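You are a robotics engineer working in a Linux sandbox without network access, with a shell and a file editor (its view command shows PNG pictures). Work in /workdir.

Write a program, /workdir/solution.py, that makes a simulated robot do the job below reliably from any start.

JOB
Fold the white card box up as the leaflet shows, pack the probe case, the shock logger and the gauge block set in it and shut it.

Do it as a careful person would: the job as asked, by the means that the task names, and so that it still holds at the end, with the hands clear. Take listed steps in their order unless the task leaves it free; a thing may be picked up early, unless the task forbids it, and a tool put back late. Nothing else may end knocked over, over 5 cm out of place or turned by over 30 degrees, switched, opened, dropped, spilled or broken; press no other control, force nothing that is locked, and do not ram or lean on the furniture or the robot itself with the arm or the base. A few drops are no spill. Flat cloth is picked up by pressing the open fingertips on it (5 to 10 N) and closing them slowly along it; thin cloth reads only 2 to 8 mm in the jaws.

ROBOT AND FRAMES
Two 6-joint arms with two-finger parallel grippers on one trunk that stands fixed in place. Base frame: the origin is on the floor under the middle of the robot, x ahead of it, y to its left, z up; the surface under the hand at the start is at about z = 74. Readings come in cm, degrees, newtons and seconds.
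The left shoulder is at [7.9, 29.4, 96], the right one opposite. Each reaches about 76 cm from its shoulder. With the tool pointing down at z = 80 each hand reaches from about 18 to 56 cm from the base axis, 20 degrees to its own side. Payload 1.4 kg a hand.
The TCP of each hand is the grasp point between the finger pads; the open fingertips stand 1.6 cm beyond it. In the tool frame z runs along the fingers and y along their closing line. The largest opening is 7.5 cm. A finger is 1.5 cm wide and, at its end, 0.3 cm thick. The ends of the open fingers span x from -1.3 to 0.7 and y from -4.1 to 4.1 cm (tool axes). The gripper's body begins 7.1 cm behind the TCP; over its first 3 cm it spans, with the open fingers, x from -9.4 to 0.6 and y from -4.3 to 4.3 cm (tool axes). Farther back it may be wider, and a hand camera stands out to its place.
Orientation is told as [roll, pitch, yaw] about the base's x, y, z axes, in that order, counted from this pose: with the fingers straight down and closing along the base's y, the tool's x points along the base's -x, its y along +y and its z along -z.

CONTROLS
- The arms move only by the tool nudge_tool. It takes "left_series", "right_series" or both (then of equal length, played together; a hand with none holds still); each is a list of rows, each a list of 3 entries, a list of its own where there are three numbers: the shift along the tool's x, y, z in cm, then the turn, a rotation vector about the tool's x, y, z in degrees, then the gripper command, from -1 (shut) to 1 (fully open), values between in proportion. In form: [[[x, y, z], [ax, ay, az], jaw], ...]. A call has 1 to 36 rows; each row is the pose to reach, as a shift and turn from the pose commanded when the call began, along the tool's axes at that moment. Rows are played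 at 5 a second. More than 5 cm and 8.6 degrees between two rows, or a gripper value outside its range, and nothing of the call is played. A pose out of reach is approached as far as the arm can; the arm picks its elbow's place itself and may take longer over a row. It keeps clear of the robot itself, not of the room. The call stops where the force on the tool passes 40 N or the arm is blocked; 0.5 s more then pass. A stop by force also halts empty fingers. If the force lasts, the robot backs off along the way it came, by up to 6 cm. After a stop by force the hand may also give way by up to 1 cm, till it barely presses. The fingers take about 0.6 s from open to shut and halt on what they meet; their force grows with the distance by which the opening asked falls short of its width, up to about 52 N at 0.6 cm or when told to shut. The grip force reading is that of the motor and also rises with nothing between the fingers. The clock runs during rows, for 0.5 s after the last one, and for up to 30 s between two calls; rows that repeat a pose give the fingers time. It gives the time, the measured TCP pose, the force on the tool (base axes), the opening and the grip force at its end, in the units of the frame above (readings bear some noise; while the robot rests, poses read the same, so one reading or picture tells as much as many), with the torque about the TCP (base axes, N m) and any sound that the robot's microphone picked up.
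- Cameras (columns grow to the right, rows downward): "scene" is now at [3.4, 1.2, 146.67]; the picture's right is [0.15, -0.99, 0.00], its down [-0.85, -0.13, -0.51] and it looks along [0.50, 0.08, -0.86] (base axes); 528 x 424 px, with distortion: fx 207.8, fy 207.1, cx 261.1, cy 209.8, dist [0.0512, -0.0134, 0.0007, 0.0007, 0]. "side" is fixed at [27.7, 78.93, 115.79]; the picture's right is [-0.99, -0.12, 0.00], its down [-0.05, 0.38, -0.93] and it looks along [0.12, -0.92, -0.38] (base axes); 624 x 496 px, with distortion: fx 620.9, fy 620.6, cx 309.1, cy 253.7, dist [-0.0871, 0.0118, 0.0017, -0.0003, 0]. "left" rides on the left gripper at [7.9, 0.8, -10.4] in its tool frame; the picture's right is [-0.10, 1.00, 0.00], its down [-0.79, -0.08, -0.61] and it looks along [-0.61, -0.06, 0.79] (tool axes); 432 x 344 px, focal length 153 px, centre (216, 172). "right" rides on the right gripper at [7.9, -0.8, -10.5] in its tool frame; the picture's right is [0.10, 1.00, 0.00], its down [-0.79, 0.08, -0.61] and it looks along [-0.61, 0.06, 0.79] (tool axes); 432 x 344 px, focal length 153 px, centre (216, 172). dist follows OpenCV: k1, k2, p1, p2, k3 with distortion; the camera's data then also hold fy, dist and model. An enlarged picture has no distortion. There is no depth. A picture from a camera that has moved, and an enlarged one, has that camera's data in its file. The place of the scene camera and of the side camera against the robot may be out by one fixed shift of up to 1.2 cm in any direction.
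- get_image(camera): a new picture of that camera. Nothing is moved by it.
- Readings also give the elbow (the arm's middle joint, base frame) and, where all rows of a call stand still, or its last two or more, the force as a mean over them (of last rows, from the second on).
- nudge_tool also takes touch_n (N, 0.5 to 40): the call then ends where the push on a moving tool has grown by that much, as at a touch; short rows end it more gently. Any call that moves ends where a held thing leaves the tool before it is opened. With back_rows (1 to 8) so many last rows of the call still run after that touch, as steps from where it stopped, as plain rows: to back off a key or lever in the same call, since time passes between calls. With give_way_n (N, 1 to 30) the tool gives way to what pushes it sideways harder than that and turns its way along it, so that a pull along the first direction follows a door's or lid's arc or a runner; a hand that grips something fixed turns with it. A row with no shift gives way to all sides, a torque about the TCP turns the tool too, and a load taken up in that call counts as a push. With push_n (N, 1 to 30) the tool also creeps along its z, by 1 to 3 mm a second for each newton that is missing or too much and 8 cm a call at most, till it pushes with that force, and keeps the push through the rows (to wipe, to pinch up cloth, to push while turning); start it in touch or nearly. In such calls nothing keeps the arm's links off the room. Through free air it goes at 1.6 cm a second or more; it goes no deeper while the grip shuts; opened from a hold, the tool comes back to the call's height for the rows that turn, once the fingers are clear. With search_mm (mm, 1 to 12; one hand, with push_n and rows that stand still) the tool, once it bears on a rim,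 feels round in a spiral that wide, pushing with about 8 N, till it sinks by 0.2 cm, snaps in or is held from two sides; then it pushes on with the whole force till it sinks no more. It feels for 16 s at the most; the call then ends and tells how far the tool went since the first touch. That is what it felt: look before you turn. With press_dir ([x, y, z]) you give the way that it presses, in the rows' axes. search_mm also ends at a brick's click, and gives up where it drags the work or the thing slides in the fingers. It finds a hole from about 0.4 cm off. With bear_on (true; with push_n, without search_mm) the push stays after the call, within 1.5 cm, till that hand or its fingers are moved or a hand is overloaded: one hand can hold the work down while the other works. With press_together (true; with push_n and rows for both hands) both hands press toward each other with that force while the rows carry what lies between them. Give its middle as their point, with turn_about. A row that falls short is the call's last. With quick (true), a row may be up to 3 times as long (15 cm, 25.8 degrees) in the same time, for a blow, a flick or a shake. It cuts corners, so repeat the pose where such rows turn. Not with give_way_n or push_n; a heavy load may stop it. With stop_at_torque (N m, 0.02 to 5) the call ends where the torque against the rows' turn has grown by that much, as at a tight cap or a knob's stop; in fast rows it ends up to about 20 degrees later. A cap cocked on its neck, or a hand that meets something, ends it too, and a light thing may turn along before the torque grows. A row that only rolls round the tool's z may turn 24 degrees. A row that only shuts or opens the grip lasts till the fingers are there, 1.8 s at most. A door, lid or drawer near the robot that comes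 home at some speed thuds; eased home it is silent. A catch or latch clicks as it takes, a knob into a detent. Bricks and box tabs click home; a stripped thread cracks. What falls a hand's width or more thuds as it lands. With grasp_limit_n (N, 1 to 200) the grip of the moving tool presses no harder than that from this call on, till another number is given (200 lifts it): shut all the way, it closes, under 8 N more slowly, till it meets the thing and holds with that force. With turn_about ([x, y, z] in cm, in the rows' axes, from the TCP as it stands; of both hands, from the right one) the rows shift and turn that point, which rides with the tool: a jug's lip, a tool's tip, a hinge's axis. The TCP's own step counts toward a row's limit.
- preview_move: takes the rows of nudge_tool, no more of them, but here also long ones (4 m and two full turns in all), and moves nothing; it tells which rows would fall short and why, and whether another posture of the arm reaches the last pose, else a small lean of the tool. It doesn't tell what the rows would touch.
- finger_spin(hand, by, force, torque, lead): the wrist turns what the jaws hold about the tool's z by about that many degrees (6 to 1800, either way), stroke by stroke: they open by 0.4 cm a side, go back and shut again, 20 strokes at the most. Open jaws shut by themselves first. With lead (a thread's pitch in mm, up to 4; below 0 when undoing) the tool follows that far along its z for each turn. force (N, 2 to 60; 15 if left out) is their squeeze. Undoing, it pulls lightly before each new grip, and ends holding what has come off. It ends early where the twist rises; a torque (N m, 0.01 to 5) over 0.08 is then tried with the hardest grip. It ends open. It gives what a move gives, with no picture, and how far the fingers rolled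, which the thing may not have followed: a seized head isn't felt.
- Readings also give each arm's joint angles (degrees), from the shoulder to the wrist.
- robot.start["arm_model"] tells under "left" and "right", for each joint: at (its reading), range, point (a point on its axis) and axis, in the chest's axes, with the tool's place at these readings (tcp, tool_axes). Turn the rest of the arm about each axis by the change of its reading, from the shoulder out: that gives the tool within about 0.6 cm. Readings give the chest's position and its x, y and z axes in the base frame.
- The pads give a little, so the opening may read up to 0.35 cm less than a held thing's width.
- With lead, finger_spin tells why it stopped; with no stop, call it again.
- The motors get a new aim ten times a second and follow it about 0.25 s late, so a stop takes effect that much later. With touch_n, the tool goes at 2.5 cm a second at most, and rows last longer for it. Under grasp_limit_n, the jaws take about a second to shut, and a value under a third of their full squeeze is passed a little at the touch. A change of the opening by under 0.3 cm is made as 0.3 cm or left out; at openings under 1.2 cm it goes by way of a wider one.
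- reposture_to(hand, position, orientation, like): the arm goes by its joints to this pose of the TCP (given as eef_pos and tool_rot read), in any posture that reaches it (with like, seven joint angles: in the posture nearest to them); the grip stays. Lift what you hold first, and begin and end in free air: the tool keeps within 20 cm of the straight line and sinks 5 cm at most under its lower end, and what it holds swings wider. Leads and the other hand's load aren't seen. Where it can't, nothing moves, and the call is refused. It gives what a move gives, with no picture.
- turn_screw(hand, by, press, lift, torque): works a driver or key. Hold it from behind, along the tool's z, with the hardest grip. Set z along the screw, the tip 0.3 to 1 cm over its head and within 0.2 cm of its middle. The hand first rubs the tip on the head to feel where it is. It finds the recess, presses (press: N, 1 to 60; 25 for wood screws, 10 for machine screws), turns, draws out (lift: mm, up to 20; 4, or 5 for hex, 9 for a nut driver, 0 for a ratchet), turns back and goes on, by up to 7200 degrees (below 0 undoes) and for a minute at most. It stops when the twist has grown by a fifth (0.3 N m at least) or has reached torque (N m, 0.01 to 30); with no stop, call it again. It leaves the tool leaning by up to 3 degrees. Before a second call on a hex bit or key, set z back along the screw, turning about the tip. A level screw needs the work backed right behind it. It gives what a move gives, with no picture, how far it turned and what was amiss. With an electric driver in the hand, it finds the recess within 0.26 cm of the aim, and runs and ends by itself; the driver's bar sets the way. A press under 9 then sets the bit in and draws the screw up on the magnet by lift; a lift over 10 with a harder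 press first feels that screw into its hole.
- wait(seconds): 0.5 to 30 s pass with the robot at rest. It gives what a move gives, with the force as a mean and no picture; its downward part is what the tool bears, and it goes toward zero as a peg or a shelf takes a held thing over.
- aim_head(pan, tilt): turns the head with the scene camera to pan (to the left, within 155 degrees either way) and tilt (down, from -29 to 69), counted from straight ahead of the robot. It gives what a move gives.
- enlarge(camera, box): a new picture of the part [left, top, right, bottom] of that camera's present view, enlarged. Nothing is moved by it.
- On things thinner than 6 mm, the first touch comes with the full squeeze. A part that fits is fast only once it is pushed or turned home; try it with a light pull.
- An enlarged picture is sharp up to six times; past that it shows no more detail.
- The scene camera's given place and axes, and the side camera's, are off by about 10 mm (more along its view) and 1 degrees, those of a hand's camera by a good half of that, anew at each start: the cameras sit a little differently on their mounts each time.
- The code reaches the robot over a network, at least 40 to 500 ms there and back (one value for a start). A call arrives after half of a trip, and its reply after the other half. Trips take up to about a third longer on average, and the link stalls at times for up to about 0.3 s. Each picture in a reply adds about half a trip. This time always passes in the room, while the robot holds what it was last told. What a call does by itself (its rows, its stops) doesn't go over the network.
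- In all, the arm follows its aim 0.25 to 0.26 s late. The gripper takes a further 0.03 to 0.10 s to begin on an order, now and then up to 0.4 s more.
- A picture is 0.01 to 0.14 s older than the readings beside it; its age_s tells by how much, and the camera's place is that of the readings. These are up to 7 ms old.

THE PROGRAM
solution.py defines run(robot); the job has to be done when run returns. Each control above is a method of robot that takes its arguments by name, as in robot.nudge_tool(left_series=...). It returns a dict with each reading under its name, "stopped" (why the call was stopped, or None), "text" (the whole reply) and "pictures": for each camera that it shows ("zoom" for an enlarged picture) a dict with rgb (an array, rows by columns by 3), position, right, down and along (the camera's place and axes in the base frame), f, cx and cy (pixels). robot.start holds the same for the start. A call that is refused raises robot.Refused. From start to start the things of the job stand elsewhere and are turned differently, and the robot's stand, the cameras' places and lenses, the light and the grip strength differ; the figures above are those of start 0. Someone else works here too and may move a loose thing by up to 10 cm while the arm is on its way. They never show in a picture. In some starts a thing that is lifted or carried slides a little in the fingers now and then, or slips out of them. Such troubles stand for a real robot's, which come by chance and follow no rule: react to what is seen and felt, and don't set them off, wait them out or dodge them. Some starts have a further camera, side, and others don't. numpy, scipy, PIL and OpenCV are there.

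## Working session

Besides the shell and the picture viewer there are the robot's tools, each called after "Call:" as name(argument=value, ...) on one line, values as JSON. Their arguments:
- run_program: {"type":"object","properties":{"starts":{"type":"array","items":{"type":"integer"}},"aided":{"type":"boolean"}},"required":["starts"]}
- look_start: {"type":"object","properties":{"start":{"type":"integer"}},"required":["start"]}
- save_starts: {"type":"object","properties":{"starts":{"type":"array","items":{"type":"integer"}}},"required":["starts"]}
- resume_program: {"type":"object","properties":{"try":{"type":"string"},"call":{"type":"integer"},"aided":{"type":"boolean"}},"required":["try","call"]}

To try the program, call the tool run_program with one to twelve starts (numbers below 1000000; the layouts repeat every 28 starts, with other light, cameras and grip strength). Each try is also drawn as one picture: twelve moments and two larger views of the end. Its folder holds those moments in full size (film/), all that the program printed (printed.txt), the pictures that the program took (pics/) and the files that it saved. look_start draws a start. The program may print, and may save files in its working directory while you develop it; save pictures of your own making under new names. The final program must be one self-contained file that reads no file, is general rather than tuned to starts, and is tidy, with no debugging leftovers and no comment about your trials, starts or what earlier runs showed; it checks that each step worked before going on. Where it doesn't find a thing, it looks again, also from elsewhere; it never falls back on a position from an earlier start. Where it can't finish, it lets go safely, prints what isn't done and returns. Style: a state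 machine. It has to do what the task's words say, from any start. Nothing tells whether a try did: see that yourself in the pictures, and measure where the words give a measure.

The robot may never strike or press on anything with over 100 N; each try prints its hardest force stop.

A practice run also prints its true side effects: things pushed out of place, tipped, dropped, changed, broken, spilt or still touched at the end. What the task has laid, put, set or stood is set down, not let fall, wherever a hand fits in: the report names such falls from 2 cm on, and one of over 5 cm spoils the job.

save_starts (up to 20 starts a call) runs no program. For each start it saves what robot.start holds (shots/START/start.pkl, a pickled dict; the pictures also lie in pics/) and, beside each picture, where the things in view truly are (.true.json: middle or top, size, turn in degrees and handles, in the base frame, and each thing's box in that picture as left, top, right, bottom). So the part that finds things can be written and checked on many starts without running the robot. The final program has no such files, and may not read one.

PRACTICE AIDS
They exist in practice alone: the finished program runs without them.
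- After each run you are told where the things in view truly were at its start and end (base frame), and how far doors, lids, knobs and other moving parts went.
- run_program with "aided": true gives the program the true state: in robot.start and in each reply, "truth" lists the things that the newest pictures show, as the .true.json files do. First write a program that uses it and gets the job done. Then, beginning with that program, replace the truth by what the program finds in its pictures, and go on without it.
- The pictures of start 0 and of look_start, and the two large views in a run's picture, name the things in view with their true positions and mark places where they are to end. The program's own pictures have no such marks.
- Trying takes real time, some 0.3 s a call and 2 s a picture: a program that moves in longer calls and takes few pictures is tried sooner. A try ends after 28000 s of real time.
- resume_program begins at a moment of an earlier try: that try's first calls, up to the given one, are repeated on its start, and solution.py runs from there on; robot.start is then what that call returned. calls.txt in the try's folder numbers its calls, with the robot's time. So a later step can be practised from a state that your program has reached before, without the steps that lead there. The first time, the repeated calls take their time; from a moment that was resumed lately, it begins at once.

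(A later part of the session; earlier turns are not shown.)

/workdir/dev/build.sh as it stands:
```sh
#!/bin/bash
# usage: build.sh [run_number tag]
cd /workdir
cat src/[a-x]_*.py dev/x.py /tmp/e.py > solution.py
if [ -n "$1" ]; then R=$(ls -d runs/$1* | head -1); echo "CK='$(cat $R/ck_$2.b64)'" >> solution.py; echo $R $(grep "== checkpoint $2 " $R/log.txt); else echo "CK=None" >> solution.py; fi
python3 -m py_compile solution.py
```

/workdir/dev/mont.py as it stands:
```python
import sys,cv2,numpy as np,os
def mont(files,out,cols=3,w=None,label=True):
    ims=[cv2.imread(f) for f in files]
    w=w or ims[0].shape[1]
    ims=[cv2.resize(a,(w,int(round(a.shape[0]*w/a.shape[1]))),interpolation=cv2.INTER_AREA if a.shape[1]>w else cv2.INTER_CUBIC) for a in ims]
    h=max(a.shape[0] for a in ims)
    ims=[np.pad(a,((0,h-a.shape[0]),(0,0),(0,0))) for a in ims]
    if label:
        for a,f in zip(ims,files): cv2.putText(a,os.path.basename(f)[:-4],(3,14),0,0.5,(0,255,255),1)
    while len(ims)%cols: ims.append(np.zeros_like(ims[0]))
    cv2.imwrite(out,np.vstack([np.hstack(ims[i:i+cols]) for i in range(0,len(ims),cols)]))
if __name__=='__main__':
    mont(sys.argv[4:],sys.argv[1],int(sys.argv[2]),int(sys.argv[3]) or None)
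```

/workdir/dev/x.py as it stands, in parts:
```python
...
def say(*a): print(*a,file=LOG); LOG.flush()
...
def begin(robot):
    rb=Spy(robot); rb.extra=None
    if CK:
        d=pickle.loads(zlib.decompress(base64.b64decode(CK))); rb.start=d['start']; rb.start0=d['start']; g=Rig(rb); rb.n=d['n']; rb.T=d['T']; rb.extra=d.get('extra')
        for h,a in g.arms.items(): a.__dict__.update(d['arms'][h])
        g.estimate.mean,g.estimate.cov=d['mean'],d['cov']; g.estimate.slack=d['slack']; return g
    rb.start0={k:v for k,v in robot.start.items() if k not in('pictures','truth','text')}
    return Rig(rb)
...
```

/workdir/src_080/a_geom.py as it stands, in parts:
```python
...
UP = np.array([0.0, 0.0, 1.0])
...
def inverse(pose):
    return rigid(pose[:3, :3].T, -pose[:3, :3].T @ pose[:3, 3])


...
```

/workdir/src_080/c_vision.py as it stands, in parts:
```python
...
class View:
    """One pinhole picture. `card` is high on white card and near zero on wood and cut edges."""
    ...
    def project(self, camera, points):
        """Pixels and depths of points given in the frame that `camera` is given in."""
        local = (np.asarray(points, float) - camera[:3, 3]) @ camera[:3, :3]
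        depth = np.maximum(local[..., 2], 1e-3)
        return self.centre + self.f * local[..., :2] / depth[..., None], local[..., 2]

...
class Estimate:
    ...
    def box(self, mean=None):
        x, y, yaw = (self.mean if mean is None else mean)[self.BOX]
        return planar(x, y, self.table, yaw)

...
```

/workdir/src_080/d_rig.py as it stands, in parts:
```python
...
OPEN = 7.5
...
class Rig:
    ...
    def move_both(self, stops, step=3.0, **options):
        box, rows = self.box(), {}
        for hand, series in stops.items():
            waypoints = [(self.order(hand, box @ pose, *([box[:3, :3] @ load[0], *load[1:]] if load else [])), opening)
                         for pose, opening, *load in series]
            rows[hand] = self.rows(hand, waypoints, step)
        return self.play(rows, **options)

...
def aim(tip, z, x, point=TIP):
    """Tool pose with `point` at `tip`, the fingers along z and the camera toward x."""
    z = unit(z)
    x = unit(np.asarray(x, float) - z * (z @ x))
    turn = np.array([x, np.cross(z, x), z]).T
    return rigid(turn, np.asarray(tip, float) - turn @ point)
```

```bash
cd /workdir; cat > /tmp/e.py <<'E'
def run(robot):
    import time,json; t0=time.time()
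    g=begin(robot); rb=g.robot; B=inverse(g.box())
    g.move_both({'left':[(B@aim([22,46,100],-UP,[-1,0,0]),OPEN)],'right':[(B@aim([18,-54,100],-UP,[-1,0,0]),OPEN)]},4.5)
    rb.aim_head(pan=-5,tilt=58)
    r=rb.get_image(camera='scene'); v=View(r['pictures']['scene'])
    px=v.project(v.reported,[(x,y,74) for x in (18,72) for y in (-58,42)])[0]
    H,W=v.light.shape
    r=rb.enlarge(camera='scene',box=[int(max(0,px[:,0].min())),int(max(0,px[:,1].min())),int(min(W,px[:,0].max())),int(min(H,px[:,1].max()))])
    json.dump(rb.T,open('truth.json','w'))
    say(t0,time.time())
E
dev/build.sh
```

```text
(no output)
```

Call:
run_program(starts=[4,6,8,16,17,19,21,22,23,26,27,15], aided=true)

```text
start 4: the program ran to its end; ended at 5 s after 4 calls; force stops 0; side effects: none; picture: runs/081_start4/film.png
truly, at the start (base frame, cm): white card box middle [32.8, -4.0, 74.1], turned 159.0 degrees; probe case middle [41.6, 24.8, 75.4], turned 79.0 degrees; white card box inside top [32.8, -4.1, 74.3], turned 159.0 degrees; shock logger middle [49.2, 23.6, 75.4], turned 86.0 degrees; gauge block set middle [34.0, 25.9, 75.3], turned 84.0 degrees; white card box right side middle [22.0, 0.2, 74.1], turned to 0.0 degrees (shut 90.0, open 0.0); white card box right back ear middle [18.2, -9.6, 74.1], turned to 0.0 degrees (shut 90.0, open 0.0); white card box back wall middle [29.0, -13.9, 74.1], turned to -0.0 degrees (shut 90.0, open 0.0); white card box front wall middle [36.7, 5.9, 74.1], turned to -0.0 degrees (shut 90.0, open 0.0); white card box right front ear middle [25.9, 10.3, 74.1], turned to -0.0 degrees (shut 90.0, open 0.0); white card box wall top middle [37.7, 8.5, 74.1], turned to -0.0 degrees (shut 90.0, open 0.0); white card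 box left side middle [43.7, -8.2, 74.1], turned to 0.0 degrees (shut 90.0, open 0.0); white card box inner wall middle [38.7, 11.1, 74.1], turned to 0.0 degrees (shut 90.0, open 0.0); goods tray middle [41.6, 24.8, 74.5], turned 82.0 degrees; white card box left back ear middle [39.8, -18.0, 74.1], turned to 0.0 degrees (shut 90.0, open 0.0); white card box lid middle [25.3, -23.3, 74.1], turned to 0.0 degrees (shut 90.0, open 0.0)
truly, at the end (base frame, cm): white card box middle [32.8, -4.0, 74.1], turned 159.0 degrees; probe case middle [41.6, 24.8, 75.4], turned 79.0 degrees; white card box inside top [32.8, -4.1, 74.3], turned 159.0 degrees; shock logger middle [49.2, 23.6, 75.4], turned 86.0 degrees; gauge block set middle [34.0, 25.9, 75.3], turned 84.0 degrees; white card box lid flap middle [21.9, -32.3, 74.1], turned to 0.0 degrees (shut 90.0, open 0.0); goods tray middle [41.6, 24.8, 74.5], turned 82.0 degrees; white card box lid middle [25.3, -23.3, 74.1], turned to 0.0 degrees (shut 90.0, open 0.0); white card box left lid wing middle [35.1, -27.4, 74.1], turned to 0.0 degrees (shut 90.0, open 0.0); white card box right lid wing middle [15.4, -19.8, 74.1], turned to 0.0 degrees (shut 90.0, open 0.0)
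truly, parts that move: white card box right side turns from 90 (shut) to 0 (open) degrees: 0 at the start, 0 to 0 on the way, 0 at the end; white card box right back ear turns from 90 (shut) to 0 (open) degrees: 0 at the start, 0 to 0 on the way, 0 at the end; white card box back wall turns from 90 (shut) to 0 (open) degrees: -0 at the start, -0 to -0 on the way, -0 at the end; white card box front wall turns from 90 (shut) to 0 (open) degrees: -0 at the start, -0 to -0 on the way, -0 at the end; white card box right front ear turns from 90 (shut) to 0 (open) degrees: -0 at the start, -0 to -0 on the way, -0 at the end; white card box wall top turns from 90 (shut) to 0 (open) degrees: -0 at the start, -0 to -0 on the way, -0 at the end; white card box left side turns from 90 (shut) to 0 (open) degrees: 0 at the start, 0 to 0 on the way, 0 at the end; white card box inner wall turns from 90 (shut) to 0 (open) degrees: 0 at the start, 0 to 0 on the way, 0 at the end

start 6: the program ran to its end; ended at 4 s after 4 calls; force stops 0; side effects: none; picture: runs/081_start6/film.png
truly, at the start (base frame, cm): white card box middle [34.4, -15.3, 74.1], turned -176.0 degrees; probe case middle [45.5, 13.0, 75.4], turned -92.0 degrees; white card box inside top [34.4, -15.4, 74.3], turned -176.0 degrees; shock logger middle [37.8, 12.8, 75.4], turned -85.0 degrees; gauge block set middle [53.2, 13.1, 75.3], turned -87.0 degrees; white card box front wall middle [33.5, -4.7, 74.1], turned to -0.0 degrees (shut 90.0, open 0.0); white card box right side middle [22.8, -16.2, 74.1], turned to 0.0 degrees (shut 90.0, open 0.0); white card box wall top middle [33.3, -1.9, 74.1], turned to -0.0 degrees (shut 90.0, open 0.0); white card box right front ear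 middle [22.0, -5.4, 74.1], turned to -0.0 degrees (shut 90.0, open 0.0); white card box inner wall middle [33.1, 0.9, 74.1], turned to 0.0 degrees (shut 90.0, open 0.0); white card box back wall middle [35.2, -25.8, 74.1], turned to -0.0 degrees (shut 90.0, open 0.0); white card box left side middle [45.9, -14.4, 74.1], turned to 0.0 degrees (shut 90.0, open 0.0); white card box right back ear middle [23.6, -26.7, 74.1], turned to 0.0 degrees (shut 90.0, open 0.0); white card box left front ear middle [45.1, -3.6, 74.1], turned to -0.0 degrees (shut 90.0, open 0.0); white card box left back ear middle [46.7, -24.9, 74.1], turned to 0.0 degrees (shut 90.0, open 0.0); white card box lid middle [36.0, -35.9, 74.1], turned to 0.0 degrees (shut 90.0, open 0.0)
truly, at the end (base frame, cm): white card box middle [34.4, -15.3, 74.1], turned -176.0 degrees; probe case middle [45.5, 13.0, 75.4], turned -92.0 degrees; white card box inside top [34.4, -15.4, 74.3], turned -176.0 degrees; shock logger middle [37.8, 12.8, 75.4], turned -85.0 degrees; gauge block set middle [53.2, 13.1, 75.3], turned -87.0 degrees; white card box right lid wing middle [25.4, -37.1, 74.1], turned to 0.0 degrees (shut 90.0, open 0.0); white card box lid flap middle [36.7, -45.5, 74.1], turned to 0.0 degrees (shut 90.0, open 0.0); white card box lid middle [36.0, -35.9, 74.1], turned to 0.0 degrees (shut 90.0, open 0.0); white card box right back ear middle [23.6, -26.7, 74.1], turned to 0.0 degrees (shut 90.0, open 0.0); white card box back wall middle [35.2, -25.8, 74.1], turned to -0.0 degrees (shut 90.0, open 0.0); white card box left lid wing middle [46.5, -35.4, 74.1], turned to 0.0 degrees (shut 90.0, open 0.0)
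truly, parts that move: white card box front wall turns from 90 (shut) to 0 (open) degrees: -0 at the start, -0 to -0 on the way, -0 at the end; white card box right side turns from 90 (shut) to 0 (open) degrees: 0 at the start, 0 to 0 on the way, 0 at the end; white card box wall top turns from 90 (shut) to 0 (open) degrees: -0 at the start, -0 to -0 on the way, -0 at the end; white card box right front ear turns from 90 (shut) to 0 (open) degrees: -0 at the start, -0 to -0 on the way, -0 at the end; white card box inner wall turns from 90 (shut) to 0 (open) degrees: 0 at the start, 0 to 0 on the way, 0 at the end; white card box back wall turns from 90 (shut) to 0 (open) degrees: -0 at the start, -0 to -0 on the way, -0 at the end; white card box left side turns from 90 (shut) to 0 (open) degrees: 0 at the start, 0 to 0 on the way, 0 at the end; white card box right back ear turns from 90 (shut) to 0 (open) degrees: 0 at the start, 0 to 0 on the way, 0 at the end

start 8: the program ran to its end; ended at 5 s after 4 calls; force stops 0; side effects: none; picture: runs/081_start8/film.png
truly, at the start (base frame, cm): white card box middle [50.6, -22.5, 74.1], turned 169.0 degrees; probe case middle [48.4, 9.7, 75.4], turned 98.0 degrees; white card box inside top [50.6, -22.6, 74.3], turned 169.0 degrees; shock logger middle [55.9, 11.2, 75.4], turned 105.0 degrees; gauge block set middle [40.8, 8.3, 75.3], turned 103.0 degrees; white card box right side middle [39.2, -20.3, 74.1], turned to 0.0 degrees (shut 90.0, open 0.0); white card box right front ear middle [41.2, -9.8, 74.1], turned to -0.0 degrees (shut 90.0, open 0.0); white card box right back ear middle [37.3, -30.7, 74.1], turned to 0.0 degrees (shut 90.0, open 0.0); white card box front wall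 middle [52.6, -12.0, 74.1], turned to -0.0 degrees (shut 90.0, open 0.0); white card box back wall middle [48.6, -32.9, 74.1], turned to -0.0 degrees (shut 90.0, open 0.0); white card box wall top middle [53.1, -9.3, 74.1], turned to -0.0 degrees (shut 90.0, open 0.0); white card box inner wall middle [53.6, -6.6, 74.1], turned to -0.0 degrees (shut 90.0, open 0.0); white card box right lid wing middle [36.3, -41.2, 74.1], turned to 0.0 degrees (shut 90.0, open 0.0); white card box lid middle [46.8, -42.8, 74.1], turned to 0.0 degrees (shut 90.0, open 0.0); white card box left side middle [62.0, -24.6, 74.1], turned to 0.0 degrees (shut 90.0, open 0.0); white card box left front ear middle [64.0, -14.0, 74.1], turned to -0.0 degrees (shut 90.0, open 0.0)
truly, at the end (base frame, cm): white card box middle [50.6, -22.5, 74.1], turned 169.0 degrees; probe case middle [48.4, 9.7, 75.4], turned 98.0 degrees; white card box inside top [50.6, -22.6, 74.3], turned 169.0 degrees; shock logger middle [55.9, 11.2, 75.4], turned 105.0 degrees; gauge block set middle [40.8, 8.3, 75.3], turned 103.0 degrees; white card box right lid wing middle [36.3, -41.2, 74.1], turned to 0.0 degrees (shut 90.0, open 0.0); white card box lid flap middle [45.0, -52.3, 74.1], turned to 0.0 degrees (shut 90.0, open 0.0); white card box right back ear middle [37.3, -30.7, 74.1], turned to 0.0 degrees (shut 90.0, open 0.0); white card box lid middle [46.8, -42.8, 74.1], turned to 0.0 degrees (shut 90.0, open 0.0)
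truly, parts that move: white card box right side turns from 90 (shut) to 0 (open) degrees: 0 at the start, 0 to 0 on the way, 0 at the end; white card box right front ear turns from 90 (shut) to 0 (open) degrees: -0 at the start, -0 to -0 on the way, -0 at the end; white card box right back ear turns from 90 (shut) to 0 (open) degrees: 0 at the start, 0 to 0 on the way, 0 at the end; white card box front wall turns from 90 (shut) to 0 (open) degrees: -0 at the start, -0 to -0 on the way, -0 at the end; white card box back wall turns from 90 (shut) to 0 (open) degrees: -0 at the start, -0 to -0 on the way, -0 at the end; white card box wall top turns from 90 (shut) to 0 (open) degrees: -0 at the start, -0 to -0 on the way, -0 at the end; white card box inner wall turns from 90 (shut) to 0 (open) degrees: -0 at the start, -0 to -0 on the way, -0 at the end; white card box right lid wing turns from 90 (shut) to 0 (open) degrees: 0 at the start, 0 to 0 on the way, 0 at the end

start 16: the program ran to its end; ended at 5 s after 4 calls; force stops 0; side effects: none; picture: runs/081_start16/film.png
truly, at the start (base frame, cm): white card box middle [32.5, -22.8, 74.1], turned -174.0 degrees; probe case middle [31.3, 12.7, 75.4], turned -97.0 degrees; white card box inside top [32.6, -23.0, 74.3], turned -174.0 degrees; shock logger middle [23.6, 13.2, 75.4], turned -90.0 degrees; gauge block set middle [39.0, 12.2, 75.3], turned -92.0 degrees; white card box front wall middle [31.5, -12.2, 74.1], turned to -0.0 degrees (shut 90.0, open 0.0); white card box wall top middle [31.2, -9.4, 74.1], turned to -0.0 degrees (shut 90.0, open 0.0); white card box left side middle [44.1, -21.7, 74.1], turned to 0.0 degrees (shut 90.0, open 0.0); goods tray middle [31.3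, 12.7, 74.5], turned -94.0 degrees; white card box left front ear middle [43.0, -11.0, 74.1], turned to -0.0 degrees (shut 90.0, open 0.0); white card box inner wall middle [31.0, -6.7, 74.1], turned to 0.0 degrees (shut 90.0, open 0.0); white card box right side middle [21.0, -23.9, 74.1], turned to 0.0 degrees (shut 90.0, open 0.0); white card box back wall middle [33.6, -33.4, 74.1], turned to -0.0 degrees (shut 90.0, open 0.0); white card box right front ear middle [19.9, -13.2, 74.1], turned to -0.0 degrees (shut 90.0, open 0.0); white card box left back ear middle [45.1, -32.2, 74.1], turned to 0.0 degrees (shut 90.0, open 0.0); white card box right back ear middle [22.0, -34.4, 74.1], turned to 0.0 degrees (shut 90.0, open 0.0)
truly, at the end (base frame, cm): white card box middle [32.5, -22.8, 74.1], turned -174.0 degrees; probe case middle [31.3, 12.7, 75.4], turned -97.0 degrees; white card box inside top [32.6, -23.0, 74.3], turned -174.0 degrees; shock logger middle [23.6, 13.2, 75.4], turned -90.0 degrees; gauge block set middle [39.0, 12.2, 75.3], turned -92.0 degrees; white card box right lid wing middle [24.0, -44.8, 74.1], turned to 0.0 degrees (shut 90.0, open 0.0); white card box lid flap middle [35.5, -53.0, 74.1], turned to 0.0 degrees (shut 90.0, open 0.0); white card box lid middle [34.5, -43.4, 74.1], turned to 0.0 degrees (shut 90.0, open 0.0); white card box right back ear middle [22.0, -34.4, 74.1], turned to 0.0 degrees (shut 90.0, open 0.0); white card box back wall middle [33.6, -33.4, 74.1], turned to -0.0 degrees (shut 90.0, open 0.0); white card box left lid wing middle [45.1, -42.7, 74.1], turned to 0.0 degrees (shut 90.0, open 0.0); white card box right side middle [21.0, -23.9, 74.1], turned to 0.0 degrees (shut 90.0, open 0.0); white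 card box left back ear middle [45.1, -32.2, 74.1], turned to 0.0 degrees (shut 90.0, open 0.0); goods tray middle [31.3, 12.7, 74.5], turned -94.0 degrees
truly, parts that move: white card box front wall turns from 90 (shut) to 0 (open) degrees: -0 at the start, -0 to -0 on the way, -0 at the end; white card box wall top turns from 90 (shut) to 0 (open) degrees: -0 at the start, -0 to -0 on the way, -0 at the end; white card box left side turns from 90 (shut) to 0 (open) degrees: 0 at the start, 0 to 0 on the way, 0 at the end; white card box left front ear turns from 90 (shut) to 0 (open) degrees: -0 at the start, -0 to -0 on the way, -0 at the end; white card box inner wall turns from 90 (shut) to 0 (open) degrees: 0 at the start, 0 to 0 on the way, 0 at the end; white card box right side turns from 90 (shut) to 0 (open) degrees: 0 at the start, 0 to 0 on the way, 0 at the end; white card box back wall turns from 90 (shut) to 0 (open) degrees: -0 at the start, -0 to -0 on the way, -0 at the end; white card box right front ear turns from 90 (shut) to 0 (open) degrees: -0 at the start, -0 to -0 on the way, -0 at the end

start 17: the program ran to its end; ended at 5 s after 4 calls; force stops 0; side effects: none; picture: runs/081_start17/film.png
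truly, at the start (base frame, cm): white card box middle [43.5, -19.4, 74.1], turned 169.0 degrees; probe case middle [40.0, 10.8, 75.4], turned -84.0 degrees; white card box inside top [43.5, -19.5, 74.3], turned 169.0 degrees; shock logger middle [32.4, 9.6, 75.4], turned -77.0 degrees; gauge block set middle [47.6, 12.0, 75.3], turned -79.0 degrees; white card box right side middle [32.1, -17.2, 74.1], turned to 0.0 degrees (shut 90.0, open 0.0); white card box right front ear middle [34.1, -6.6, 74.1], turned to -0.0 degrees (shut 90.0, open 0.0); white card box right back ear middle [30.1, -27.6, 74.1], turned to 0.0 degrees (shut 90.0, open 0.0); goods tray middle [40.0, 10.8, 74.5], turned -81.0 degrees; white card box front wall middle [45.4, -8.9, 74.1], turned to -0.0 degrees (shut 90.0, open 0.0); white card box wall top middle [46.0, -6.2, 74.1], turned to -0.0 degrees (shut 90.0, open 0.0); white card box back wall middle [41.5, -29.8, 74.1], turned to -0.0 degrees (shut 90.0, open 0.0); white card box inner wall middle [46.5, -3.5, 74.1], turned to 0.0 degrees (shut 90.0, open 0.0); white card box right lid wing middle [29.2, -38.1, 74.1], turned to 0.0 degrees (shut 90.0, open 0.0); white card box left side middle [54.9, -21.5, 74.1], turned to 0.0 degrees (shut 90.0, open 0.0); white card box left front ear middle [56.9, -10.9, 74.1], turned to -0.0 degrees (shut 90.0, open 0.0)
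truly, at the end (base frame, cm): white card box middle [43.5, -19.4, 74.1], turned 169.0 degrees; probe case middle [40.0, 10.8, 75.4], turned -84.0 degrees; white card box inside top [43.5, -19.5, 74.3], turned 169.0 degrees; shock logger middle [32.4, 9.6, 75.4], turned -77.0 degrees; gauge block set middle [47.6, 12.0, 75.3], turned -79.0 degrees; white card box right lid wing middle [29.2, -38.1, 74.1], turned to 0.0 degrees (shut 90.0, open 0.0); white card box lid flap middle [37.9, -49.2, 74.1], turned to 0.0 degrees (shut 90.0, open 0.0); white card box lid middle [39.6, -39.7, 74.1], turned to 0.0 degrees (shut 90.0, open 0.0); white card box right back ear middle [30.1, -27.6, 74.1], turned to 0.0 degrees (shut 90.0, open 0.0); white card box back wall middle [41.5, -29.8, 74.1], turned to -0.0 degrees (shut 90.0, open 0.0); white card box left lid wing middle [50.0, -42.0, 74.1], turned to 0.0 degrees (shut 90.0, open 0.0)
truly, parts that move: white card box right side turns from 90 (shut) to 0 (open) degrees: 0 at the start, 0 to 0 on the way, 0 at the end; white card box right front ear turns from 90 (shut) to 0 (open) degrees: -0 at the start, -0 to -0 on the way, -0 at the end; white card box right back ear turns from 90 (shut) to 0 (open) degrees: 0 at the start, 0 to 0 on the way, 0 at the end; white card box front wall turns from 90 (shut) to 0 (open) degrees: -0 at the start, -0 to -0 on the way, -0 at the end; white card box wall top turns from 90 (shut) to 0 (open) degrees: -0 at the start, -0 to -0 on the way, -0 at the end; white card box back wall turns from 90 (shut) to 0 (open) degrees: -0 at the start, -0 to -0 on the way, -0 at the end; white card box inner wall turns from 90 (shut) to 0 (open) degrees: 0 at the start, 0 to 0 on the way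, 0 at the end; white card box right lid wing turns from 90 (shut) to 0 (open) degrees: 0 at the start, 0 to 0 on the way, 0 at the end

start 19: the program ran to its end; ended at 5 s after 4 calls; force stops 0; side effects: none; picture: runs/081_start19/film.png
truly, at the start (base frame, cm): white card box middle [34.5, -22.2, 74.1], turned -162.0 degrees; probe case middle [36.3, 11.8, 75.4], turned 94.0 degrees; white card box inside top [34.6, -22.3, 74.3], turned -162.0 degrees; shock logger middle [43.9, 12.8, 75.4], turned 101.0 degrees; gauge block set middle [28.7, 10.9, 75.3], turned 99.0 degrees; white card box front wall middle [31.3, -12.1, 74.1], turned to -0.0 degrees (shut 90.0, open 0.0); white card box wall top middle [30.5, -9.4, 74.1], turned to -0.0 degrees (shut 90.0, open 0.0); white card box inner wall middle [29.6, -6.8, 74.1], turned to 0.0 degrees (shut 90.0, open 0.0); white card box right front ear middle [20.2, -15.5, 74.1], turned to -0.0 degrees (shut 90.0, open 0.0); white card box left front ear middle [42.3, -8.4, 74.1], turned to -0.0 degrees (shut 90.0, open 0.0); white card box right side middle [23.5, -25.7, 74.1], turned to 0.0 degrees (shut 90.0, open 0.0); white card box left side middle [45.6, -18.7, 74.1], turned to 0.0 degrees (shut 90.0, open 0.0); goods tray middle [36.3, 11.8, 74.5], turned 97.0 degrees; white card box back wall middle [37.8, -32.3, 74.1], turned to -0.0 degrees (shut 90.0, open 0.0); white card box right back ear middle [26.7, -35.8, 74.1], turned to 0.0 degrees (shut 90.0, open 0.0); white card box left back ear middle [48.8, -28.7, 74.1], turned to 0.0 degrees (shut 90.0, open 0.0)
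truly, at the end (base frame, cm): white card box middle [34.5, -22.2, 74.1], turned -162.0 degrees; probe case middle [36.3, 11.8, 75.4], turned 94.0 degrees; white card box inside top [34.6, -22.3, 74.3], turned -162.0 degrees; shock logger middle [43.9, 12.8, 75.4], turned 101.0 degrees; gauge block set middle [28.7, 10.9, 75.3], turned 99.0 degrees; white card box right lid wing middle [30.8, -45.5, 74.1], turned to 0.0 degrees (shut 90.0, open 0.0); white card box right back ear middle [26.7, -35.8, 74.1], turned to 0.0 degrees (shut 90.0, open 0.0); white card box lid flap middle [43.8, -51.1, 74.1], turned to 0.0 degrees (shut 90.0, open 0.0); white card box lid middle [40.8, -41.9, 74.1], turned to 0.0 degrees (shut 90.0, open 0.0); white card box right side middle [23.5, -25.7, 74.1], turned to 0.0 degrees (shut 90.0, open 0.0); white card box back wall middle [37.8, -32.3, 74.1], turned to -0.0 degrees (shut 90.0, open 0.0)
truly, parts that move: white card box front wall turns from 90 (shut) to 0 (open) degrees: -0 at the start, -0 to -0 on the way, -0 at the end; white card box wall top turns from 90 (shut) to 0 (open) degrees: -0 at the start, -0 to -0 on the way, -0 at the end; white card box inner wall turns from 90 (shut) to 0 (open) degrees: 0 at the start, 0 to 0 on the way, 0 at the end; white card box right front ear turns from 90 (shut) to 0 (open) degrees: -0 at the start, -0 to -0 on the way, -0 at the end; white card box left front ear turns from 90 (shut) to 0 (open) degrees: -0 at the start, -0 to -0 on the way, -0 at the end; white card box right side turns from 90 (shut) to 0 (open) degrees: 0 at the start, 0 to 0 on the way, 0 at the end; white card box left side turns from 90 (shut) to 0 (open) degrees: 0 at the start, 0 to 0 on the way, 0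 at the end; white card box back wall turns from 90 (shut) to 0 (open) degrees: -0 at the start, -0 to -0 on the way, -0 at the end

start 21: the program ran to its end; ended at 4 s after 4 calls; force stops 0; side effects: none; picture: runs/081_start21/film.png
truly, at the start (base frame, cm): white card box middle [37.4, -18.6, 74.1], turned 149.0 degrees; probe case middle [34.2, 13.3, 75.4], turned -84.0 degrees; white card box inside top [37.3, -18.7, 74.3], turned 149.0 degrees; shock logger middle [26.6, 12.2, 75.4], turned -77.0 degrees; gauge block set middle [41.8, 14.5, 75.3], turned -79.0 degrees; goods tray middle [34.2, 13.3, 74.5], turned -81.0 degrees; white card box back wall middle [31.9, -27.7, 74.1], turned to -0.0 degrees (shut 90.0, open 0.0); white card box right side middle [27.5, -12.6, 74.1], turned to 0.0 degrees (shut 90.0, open 0.0); white card box right back ear middle [22.0, -21.6, 74.1], turned to 0.0 degrees (shut 90.0, open 0.0); white card box left side middle [47.4, -24.6, 74.1], turned to 0.0 degrees (shut 90.0, open 0.0); white card box left back ear middle [41.9, -33.6, 74.1], turned to 0.0 degrees (shut 90.0, open 0.0); white card box front wall middle [42.9, -9.5, 74.1], turned to -0.0 degrees (shut 90.0, open 0.0); white card box right front ear middle [33.0, -3.4, 74.1], turned to -0.0 degrees (shut 90.0, open 0.0); white card box lid middle [26.7, -36.3, 74.1], turned to 0.0 degrees (shut 90.0, open 0.0); white card box wall top middle [44.3, -7.1, 74.1], turned to -0.0 degrees (shut 90.0, open 0.0); white card box right lid wing middle [17.5, -31.1, 74.1], turned to 0.0 degrees (shut 90.0, open 0.0)
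truly, at the end (base frame, cm): white card box middle [37.4, -18.6, 74.1], turned 149.0 degrees; probe case middle [34.2, 13.3, 75.4], turned -84.0 degrees; white card box inside top [37.3, -18.7, 74.3], turned 149.0 degrees; shock logger middle [26.6, 12.2, 75.4], turned -77.0 degrees; gauge block set middle [41.8, 14.5, 75.3], turned -79.0 degrees; white card box lid flap middle [21.8, -44.6, 74.1], turned to 0.0 degrees (shut 90.0, open 0.0); white card box lid middle [26.7, -36.3, 74.1], turned to 0.0 degrees (shut 90.0, open 0.0); white card box left lid wing middle [35.6, -42.1, 74.1], turned to 0.0 degrees (shut 90.0, open 0.0); white card box right lid wing middle [17.5, -31.1, 74.1], turned to 0.0 degrees (shut 90.0, open 0.0); white card box back wall middle [31.9, -27.7, 74.1], turned to -0.0 degrees (shut 90.0, open 0.0); white card box left back ear middle [41.9, -33.6, 74.1], turned to 0.0 degrees (shut 90.0, open 0.0); white card box right back ear middle [22.0, -21.6, 74.1], turned to 0.0 degrees (shut 90.0, open 0.0); goods tray middle [34.2, 13.3, 74.5], turned -81.0 degrees
truly, parts that move: white card box back wall turns from 90 (shut) to 0 (open) degrees: -0 at the start, -0 to -0 on the way, -0 at the end; white card box right side turns from 90 (shut) to 0 (open) degrees: 0 at the start, 0 to 0 on the way, 0 at the end; white card box right back ear turns from 90 (shut) to 0 (open) degrees: 0 at the start, 0 to 0 on the way, 0 at the end; white card box left side turns from 90 (shut) to 0 (open) degrees: 0 at the start, 0 to 0 on the way, 0 at the end; white card box left back ear turns from 90 (shut) to 0 (open) degrees: 0 at the start, 0 to 0 on the way, 0 at the end; white card box front wall turns from 90 (shut) to 0 (open) degrees: -0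 at the start, -0 to -0 on the way, -0 at the end; white card box right front ear turns from 90 (shut) to 0 (open) degrees: -0 at the start, -0 to -0 on the way, -0 at the end; white card box lid turns from 90 (shut) to 0 (open) degrees: 0 at the start, 0 to 0 on the way, 0 at the end

start 22: the program ran to its end; ended at 4 s after 4 calls; force stops 0; side effects: none; picture: runs/081_start22/film.png
truly, at the start (base frame, cm): white card box middle [38.8, -15.6, 74.1], turned 148.0 degrees; probe case middle [39.3, 13.1, 75.4], turned 96.0 degrees; white card box inside top [38.7, -15.7, 74.3], turned 148.0 degrees; shock logger middle [47.0, 14.3, 75.4], turned 103.0 degrees; gauge block set middle [31.7, 11.9, 75.3], turned 101.0 degrees; white card box right side middle [29.0, -9.4, 74.1], turned to 0.0 degrees (shut 90.0, open 0.0); goods tray middle [39.3, 13.1, 74.5], turned 99.0 degrees; white card box right front ear middle [34.7, -0.3, 74.1], turned to -0.0 degrees (shut 90.0, open 0.0); white card box right back ear middle [23.4, -18.4, 74.1], turned to 0.0 degrees (shut 90.0, open 0.0); white card box back wall middle [33.2, -24.6, 74.1], turned to -0.0 degrees (shut 90.0, open 0.0); white card box front wall middle [44.4, -6.6, 74.1], turned to -0.0 degrees (shut 90.0, open 0.0); white card box wall top middle [45.9, -4.2, 74.1], turned to -0.0 degrees (shut 90.0, open 0.0); white card box inner wall middle [47.4, -1.9, 74.1], turned to 0.0 degrees (shut 90.0, open 0.0); white card box left side middle [48.6, -21.7, 74.1], turned to 0.0 degrees (shut 90.0, open 0.0); white card box right lid wing middle [18.6, -27.8, 74.1], turned to 0.0 degrees (shut 90.0, open 0.0); white card box lid middle [27.8, -33.1, 74.1], turned to 0.0 degrees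 (shut 90.0, open 0.0)
truly, at the end (base frame, cm): white card box middle [38.8, -15.6, 74.1], turned 148.0 degrees; probe case middle [39.3, 13.1, 75.4], turned 96.0 degrees; white card box inside top [38.7, -15.7, 74.3], turned 148.0 degrees; shock logger middle [47.0, 14.3, 75.4], turned 103.0 degrees; gauge block set middle [31.7, 11.9, 75.3], turned 101.0 degrees; white card box lid flap middle [22.7, -41.3, 74.1], turned to 0.0 degrees (shut 90.0, open 0.0); white card box lid middle [27.8, -33.1, 74.1], turned to 0.0 degrees (shut 90.0, open 0.0); white card box left lid wing middle [36.6, -39.0, 74.1], turned to 0.0 degrees (shut 90.0, open 0.0); white card box right lid wing middle [18.6, -27.8, 74.1], turned to 0.0 degrees (shut 90.0, open 0.0); white card box back wall middle [33.2, -24.6, 74.1], turned to -0.0 degrees (shut 90.0, open 0.0); white card box left back ear middle [43.0, -30.7, 74.1], turned to 0.0 degrees (shut 90.0, open 0.0)
truly, parts that move: white card box right side turns from 90 (shut) to 0 (open) degrees: 0 at the start, 0 to 0 on the way, 0 at the end; white card box right front ear turns from 90 (shut) to 0 (open) degrees: -0 at the start, -0 to -0 on the way, -0 at the end; white card box right back ear turns from 90 (shut) to 0 (open) degrees: 0 at the start, 0 to 0 on the way, 0 at the end; white card box back wall turns from 90 (shut) to 0 (open) degrees: -0 at the start, -0 to -0 on the way, -0 at the end; white card box front wall turns from 90 (shut) to 0 (open) degrees: -0 at the start, -0 to -0 on the way, -0 at the end; white card box wall top turns from 90 (shut) to 0 (open) degrees: -0 at the start, -0 to -0 on the way, -0 at the end; white card box inner wall turns from 90 (shut) to 0 (open) degrees: 0 at the start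, 0 to 0 on the way, 0 at the end; white card box left side turns from 90 (shut) to 0 (open) degrees: 0 at the start, 0 to 0 on the way, 0 at the end

start 23: the program ran to its end; ended at 5 s after 4 calls; force stops 0; side effects: none; picture: runs/081_start23/film.png
truly, at the start (base frame, cm): white card box middle [46.5, -13.2, 74.1], turned 150.0 degrees; probe case middle [46.3, 16.3, 75.4], turned 106.0 degrees; white card box inside top [46.4, -13.3, 74.3], turned 150.0 degrees; shock logger middle [53.5, 18.8, 75.4], turned 113.0 degrees; gauge block set middle [39.0, 13.7, 75.3], turned 111.0 degrees; white card box right back ear middle [31.1, -16.5, 74.1], turned to 0.0 degrees (shut 90.0, open 0.0); white card box back wall middle [41.2, -22.4, 74.1], turned to -0.0 degrees (shut 90.0, open 0.0); white card box right side middle [36.4, -7.4, 74.1], turned to 0.0 degrees (shut 90.0, open 0.0); white card box right lid wing middle [26.8, -26.1, 74.1], turned to 0.0 degrees (shut 90.0, open 0.0); white card box lid middle [36.1, -31.1, 74.1], turned to 0.0 degrees (shut 90.0, open 0.0); white card box left back ear middle [51.2, -28.1, 74.1], turned to 0.0 degrees (shut 90.0, open 0.0); white card box right front ear middle [41.8, 1.9, 74.1], turned to -0.0 degrees (shut 90.0, open 0.0); white card box front wall middle [51.8, -3.9, 74.1], turned to -0.0 degrees (shut 90.0, open 0.0); white card box left side middle [56.5, -18.9, 74.1], turned to 0.0 degrees (shut 90.0, open 0.0); white card box left lid wing middle [45.1, -36.7, 74.1], turned to 0.0 degrees (shut 90.0, open 0.0); white card box lid flap middle [31.3, -39.5, 74.1], turned to 0.0 degrees (shut 90.0, open 0.0)
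truly, at the end (base frame, cm): white card box middle [46.5, -13.2, 74.1], turned 150.0 degrees; probe case middle [46.3, 16.3, 75.4], turned 106.0 degrees; white card box inside top [46.4, -13.3, 74.3], turned 150.0 degrees; shock logger middle [53.5, 18.8, 75.4], turned 113.0 degrees; gauge block set middle [39.0, 13.7, 75.3], turned 111.0 degrees; white card box lid flap middle [31.3, -39.5, 74.1], turned to 0.0 degrees (shut 90.0, open 0.0); white card box lid middle [36.1, -31.1, 74.1], turned to 0.0 degrees (shut 90.0, open 0.0); white card box right lid wing middle [26.8, -26.1, 74.1], turned to 0.0 degrees (shut 90.0, open 0.0); white card box left lid wing middle [45.1, -36.7, 74.1], turned to 0.0 degrees (shut 90.0, open 0.0)
truly, parts that move: white card box right back ear turns from 90 (shut) to 0 (open) degrees: 0 at the start, 0 to 0 on the way, 0 at the end; white card box back wall turns from 90 (shut) to 0 (open) degrees: -0 at the start, -0 to -0 on the way, -0 at the end; white card box right side turns from 90 (shut) to 0 (open) degrees: 0 at the start, 0 to 0 on the way, 0 at the end; white card box right lid wing turns from 90 (shut) to 0 (open) degrees: 0 at the start, 0 to 0 on the way, 0 at the end; white card box lid turns from 90 (shut) to 0 (open) degrees: 0 at the start, 0 to 0 on the way, 0 at the end; white card box left back ear turns from 90 (shut) to 0 (open) degrees: 0 at the start, 0 to 0 on the way, 0 at the end; white card box right front ear turns from 90 (shut) to 0 (open) degrees: -0 at the start, -0 to -0 on the way, -0 at the end; white card box front wall turns from 90 (shut) to 0 (open) degrees: -0 at the start, -0 to -0 on the way, -0 at the end

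start 26: the program ran to its end; ended at 5 s after 4 calls; force stops 0; side effects: none; picture: runs/081_start26/film.png
truly, at the start (base frame, cm): white card box middle [48.6, -9.6, 74.1], turned -167.0 degrees; probe case middle [45.9, 22.5, 75.4], turned -178.0 degrees; white card box inside top [48.7, -9.8, 74.3], turned -167.0 degrees; shock logger middle [45.3, 30.2, 75.4], turned -171.0 degrees; gauge block set middle [46.6, 14.8, 75.3], turned -173.0 degrees; white card box right side middle [37.3, -12.3, 74.1], turned to 0.0 degrees (shut 90.0, open 0.0); white card box right front ear middle [34.9, -1.8, 74.1], turned to -0.0 degrees (shut 90.0, open 0.0); white card box right back ear middle [39.8, -22.6, 74.1], turned to 0.0 degrees (shut 90.0, open 0.0); white card box front wall middle [46.2, 0.7, 74.1], turned to -0.0 degrees (shut 90.0, open 0.0); goods tray middle [45.9, 22.5, 74.5], turned -175.0 degrees; white card box wall top middle [45.6, 3.4, 74.1], turned to -0.0 degrees (shut 90.0, open 0.0); white card box back wall middle [51.1, -20.0, 74.1], turned to -0.0 degrees (shut 90.0, open 0.0); white card box inner wall middle [45.0, 6.1, 74.1], turned to 0.0 degrees (shut 90.0, open 0.0); white card box right lid wing middle [43.1, -32.5, 74.1], turned to 0.0 degrees (shut 90.0, open 0.0); white card box lid middle [53.4, -29.8, 74.1], turned to 0.0 degrees (shut 90.0, open 0.0); white card box left side middle [59.9, -7.0, 74.1], turned to 0.0 degrees (shut 90.0, open 0.0)
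truly, at the end (base frame, cm): white card box middle [48.6, -9.6, 74.1], turned -167.0 degrees; probe case middle [45.9, 22.5, 75.4], turned -178.0 degrees; white card box inside top [48.7, -9.8, 74.3], turned -167.0 degrees; shock logger middle [45.3, 30.2, 75.4], turned -171.0 degrees; gauge block set middle [46.6, 14.8, 75.3], turned -173.0 degrees; goods tray middle [45.9, 22.5, 74.5], turned -175.0 degrees; white card box right lid wing middle [43.1, -32.5, 74.1], turned to 0.0 degrees (shut 90.0, open 0.0)
truly, parts that move: white card box right side turns from 90 (shut) to 0 (open) degrees: 0 at the start, 0 to 0 on the way, 0 at the end; white card box right front ear turns from 90 (shut) to 0 (open) degrees: -0 at the start, -0 to -0 on the way, -0 at the end; white card box right back ear turns from 90 (shut) to 0 (open) degrees: 0 at the start, 0 to 0 on the way, 0 at the end; white card box front wall turns from 90 (shut) to 0 (open) degrees: -0 at the start, -0 to -0 on the way, -0 at the end; white card box wall top turns from 90 (shut) to 0 (open) degrees: -0 at the start, -0 to -0 on the way, -0 at the end; white card box back wall turns from 90 (shut) to 0 (open) degrees: -0 at the start, -0 to -0 on the way, -0 at the end; white card box inner wall turns from 90 (shut) to 0 (open) degrees: 0 at the start, 0 to 0 on the way, 0 at the end; white card box right lid wing turns from 90 (shut) to 0 (open) degrees: 0 at the start, 0 to 0 on the way, 0 at the end

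start 27: the program ran to its end; ended at 4 s after 4 calls; force stops 0; side effects: none; picture: runs/081_start27/film.png
truly, at the start (base frame, cm): white card box middle [37.6, -15.8, 74.1], turned 142.0 degrees; probe case middle [49.1, 17.9, 75.4], turned -1.0 degrees; white card box inside top [37.5, -15.9, 74.3], turned 142.0 degrees; shock logger middle [49.3, 10.2, 75.4], turned 6.0 degrees; gauge block set middle [48.9, 25.6, 75.3], turned 4.0 degrees; white card box right side middle [28.5, -8.6, 74.1], turned to 0.0 degrees (shut 90.0, open 0.0); white card box right back ear middle [21.9, -16.9, 74.1], turned to 0.0 degrees (shut 90.0, open 0.0); white card box right front ear middle [35.1, -0.1, 74.1], turned to -0.0 degrees (shut 90.0, open 0.0); white card box back wall middle [31.0, -24.1, 74.1], turned to -0.0 degrees (shut 90.0, open 0.0); white card box front wall middle [44.2, -7.4, 74.1], turned to -0.0 degrees (shut 90.0, open 0.0); white card box wall top middle [45.9, -5.2, 74.1], turned to -0.0 degrees (shut 90.0, open 0.0); white card box inner wall middle [47.6, -3.1, 74.1], turned to -0.0 degrees (shut 90.0, open 0.0); white card box left side middle [46.7, -23.0, 74.1], turned to 0.0 degrees (shut 90.0, open 0.0); white card box right lid wing middle [16.2, -25.7, 74.1], turned to 0.0 degrees (shut 90.0, open 0.0); white card box lid middle [24.7, -32.0, 74.1], turned to -0.0 degrees (shut 90.0, open 0.0); white card box left back ear middle [40.1, -31.3, 74.1], turned to 0.0 degrees (shut 90.0, open 0.0)
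truly, at the end (base frame, cm): white card box middle [37.6, -15.8, 74.1], turned 142.0 degrees; probe case middle [49.1, 17.9, 75.4], turned -1.0 degrees; white card box inside top [37.5, -15.9, 74.3], turned 142.0 degrees; shock logger middle [49.3, 10.2, 75.4], turned 6.0 degrees; gauge block set middle [48.9, 25.6, 75.3], turned 4.0 degrees; white card box lid flap middle [18.7, -39.6, 74.1], turned to 0.0 degrees (shut 90.0, open 0.0); white card box left lid wing middle [32.8, -38.8, 74.1], turned to 0.0 degrees (shut 90.0, open 0.0); white card box lid middle [24.7, -32.0, 74.1], turned to -0.0 degrees (shut 90.0, open 0.0); white card box right lid wing middle [16.2, -25.7, 74.1], turned to 0.0 degrees (shut 90.0, open 0.0); white card box left back ear middle [40.1, -31.3, 74.1], turned to 0.0 degrees (shut 90.0, open 0.0); white card box back wall middle [31.0, -24.1, 74.1], turned to -0.0 degrees (shut 90.0, open 0.0)
truly, parts that move: white card box right side turns from 90 (shut) to 0 (open) degrees: 0 at the start, 0 to 0 on the way, 0 at the end; white card box right back ear turns from 90 (shut) to 0 (open) degrees: 0 at the start, 0 to 0 on the way, 0 at the end; white card box right front ear turns from 90 (shut) to 0 (open) degrees: -0 at the start, -0 to -0 on the way, -0 at the end; white card box back wall turns from 90 (shut) to 0 (open) degrees: -0 at the start, -0 to -0 on the way, -0 at the end; white card box front wall turns from 90 (shut) to 0 (open) degrees: -0 at the start, -0 to -0 on the way, -0 at the end; white card box wall top turns from 90 (shut) to 0 (open) degrees: -0 at the start, -0 to -0 on the way, -0 at the end; white card box inner wall turns from 90 (shut) to 0 (open) degrees: -0 at the start, -0 to -0 on the way,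 -0 at the end; white card box left side turns from 90 (shut) to 0 (open) degrees: 0 at the start, 0 to 0 on the way, 0 at the end

start 15: the program ran to its end; ended at 6 s after 4 calls; force stops 0; side effects: none; picture: runs/081_start15/film.png
truly, at the start (base frame, cm): white card box middle [42.9, -13.9, 74.1], turned 169.0 degrees; probe case middle [54.1, 21.4, 75.4], turned 84.0 degrees; white card box inside top [42.9, -14.0, 74.3], turned 169.0 degrees; shock logger middle [61.8, 21.0, 75.4], turned 91.0 degrees; gauge block set middle [46.4, 21.8, 75.3], turned 89.0 degrees; white card box right side middle [31.5, -11.6, 74.1], turned to 0.0 degrees (shut 90.0, open 0.0); white card box right back ear middle [29.5, -22.0, 74.1], turned to 0.0 degrees (shut 90.0, open 0.0); white card box right front ear middle [33.6, -1.1, 74.1], turned to -0.0 degrees (shut 90.0, open 0.0); white card box back wall middle [40.9, -24.3, 74.1], turned to -0.0 degrees (shut 90.0, open 0.0); white card box front wall middle [45.0, -3.4, 74.1], turned to -0.0 degrees (shut 90.0, open 0.0); white card box right lid wing middle [28.5, -32.5, 74.1], turned to 0.0 degrees (shut 90.0, open 0.0); white card box wall top middle [45.5, -0.7, 74.1], turned to -0.0 degrees (shut 90.0, open 0.0); goods tray middle [54.1, 21.4, 74.5], turned 87.0 degrees; white card box lid middle [38.9, -34.2, 74.1], turned to 0.0 degrees (shut 90.0, open 0.0); white card box inner wall middle [46.0, 2.0, 74.1], turned to 0.0 degrees (shut 90.0, open 0.0); white card box left side middle [54.3, -16.1, 74.1], turned to 0.0 degrees (shut 90.0, open 0.0)
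truly, at the end (base frame, cm): white card box middle [42.9, -13.9, 74.1], turned 169.0 degrees; probe case middle [54.1, 21.4, 75.4], turned 84.0 degrees; white card box inside top [42.9, -14.0, 74.3], turned 169.0 degrees; shock logger middle [61.8, 21.0, 75.4], turned 91.0 degrees; gauge block set middle [46.4, 21.8, 75.3], turned 89.0 degrees; white card box lid flap middle [37.1, -43.7, 74.1], turned to 0.0 degrees (shut 90.0, open 0.0); white card box right lid wing middle [28.5, -32.5, 74.1], turned to 0.0 degrees (shut 90.0, open 0.0); white card box lid middle [38.9, -34.2, 74.1], turned to 0.0 degrees (shut 90.0, open 0.0); white card box right back ear middle [29.5, -22.0, 74.1], turned to 0.0 degrees (shut 90.0, open 0.0); white card box left lid wing middle [49.3, -36.6, 74.1], turned to 0.0 degrees (shut 90.0, open 0.0)
truly, parts that move: white card box right side turns from 90 (shut) to 0 (open) degrees: 0 at the start, 0 to 0 on the way, 0 at the end; white card box right back ear turns from 90 (shut) to 0 (open) degrees: 0 at the start, 0 to 0 on the way, 0 at the end; white card box right front ear turns from 90 (shut) to 0 (open) degrees: -0 at the start, -0 to -0 on the way, -0 at the end; white card box back wall turns from 90 (shut) to 0 (open) degrees: -0 at the start, -0 to -0 on the way, -0 at the end; white card box front wall turns from 90 (shut) to 0 (open) degrees: -0 at the start, -0 to -0 on the way, -0 at the end; white card box right lid wing turns from 90 (shut) to 0 (open) degrees: 0 at the start, 0 to 0 on the way, 0 at the end; white card box wall top turns from 90 (shut) to 0 (open) degrees: -0 at the start, -0 to -0 on the way, -0 at the end; white card box lid turns from 90 (shut) to 0 (open) degrees: 0 at the start, 0 to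 0 on the way, 0 at the end
```

```bash
cd /workdir; for r in $(ls -d runs/* | tail -12); do echo $r $(tail -1 $r/log.txt); done; python3 dev/mont.py /tmp/a.png 4 480 $(for r in $(ls -d runs/* | tail -12); do ls $r/pics/*zoom.png; done)
```

```text
runs/081_start15 1798229664.826039 1798229670.8025405
runs/081_start16 1798229663.8138478 1798229669.5391514
runs/081_start17 1798229702.2314982 1798229707.3931684
runs/081_start19 1798229700.4221213 1798229705.7370784
runs/081_start21 1798229731.3771229 1798229736.5320349
runs/081_start22 1798229698.3491116 1798229702.788407
runs/081_start23 1798229659.6402774 1798229665.5121536
runs/081_start26 1798229665.0902789 1798229670.2243662
runs/081_start27 1798229739.567106 1798229744.0726879
runs/081_start4 1798229736.1316633 1798229741.7963529
runs/081_start6 1798229694.2007241 1798229699.03467
runs/081_start8 1798229740.3121865 1798229745.0720754
```

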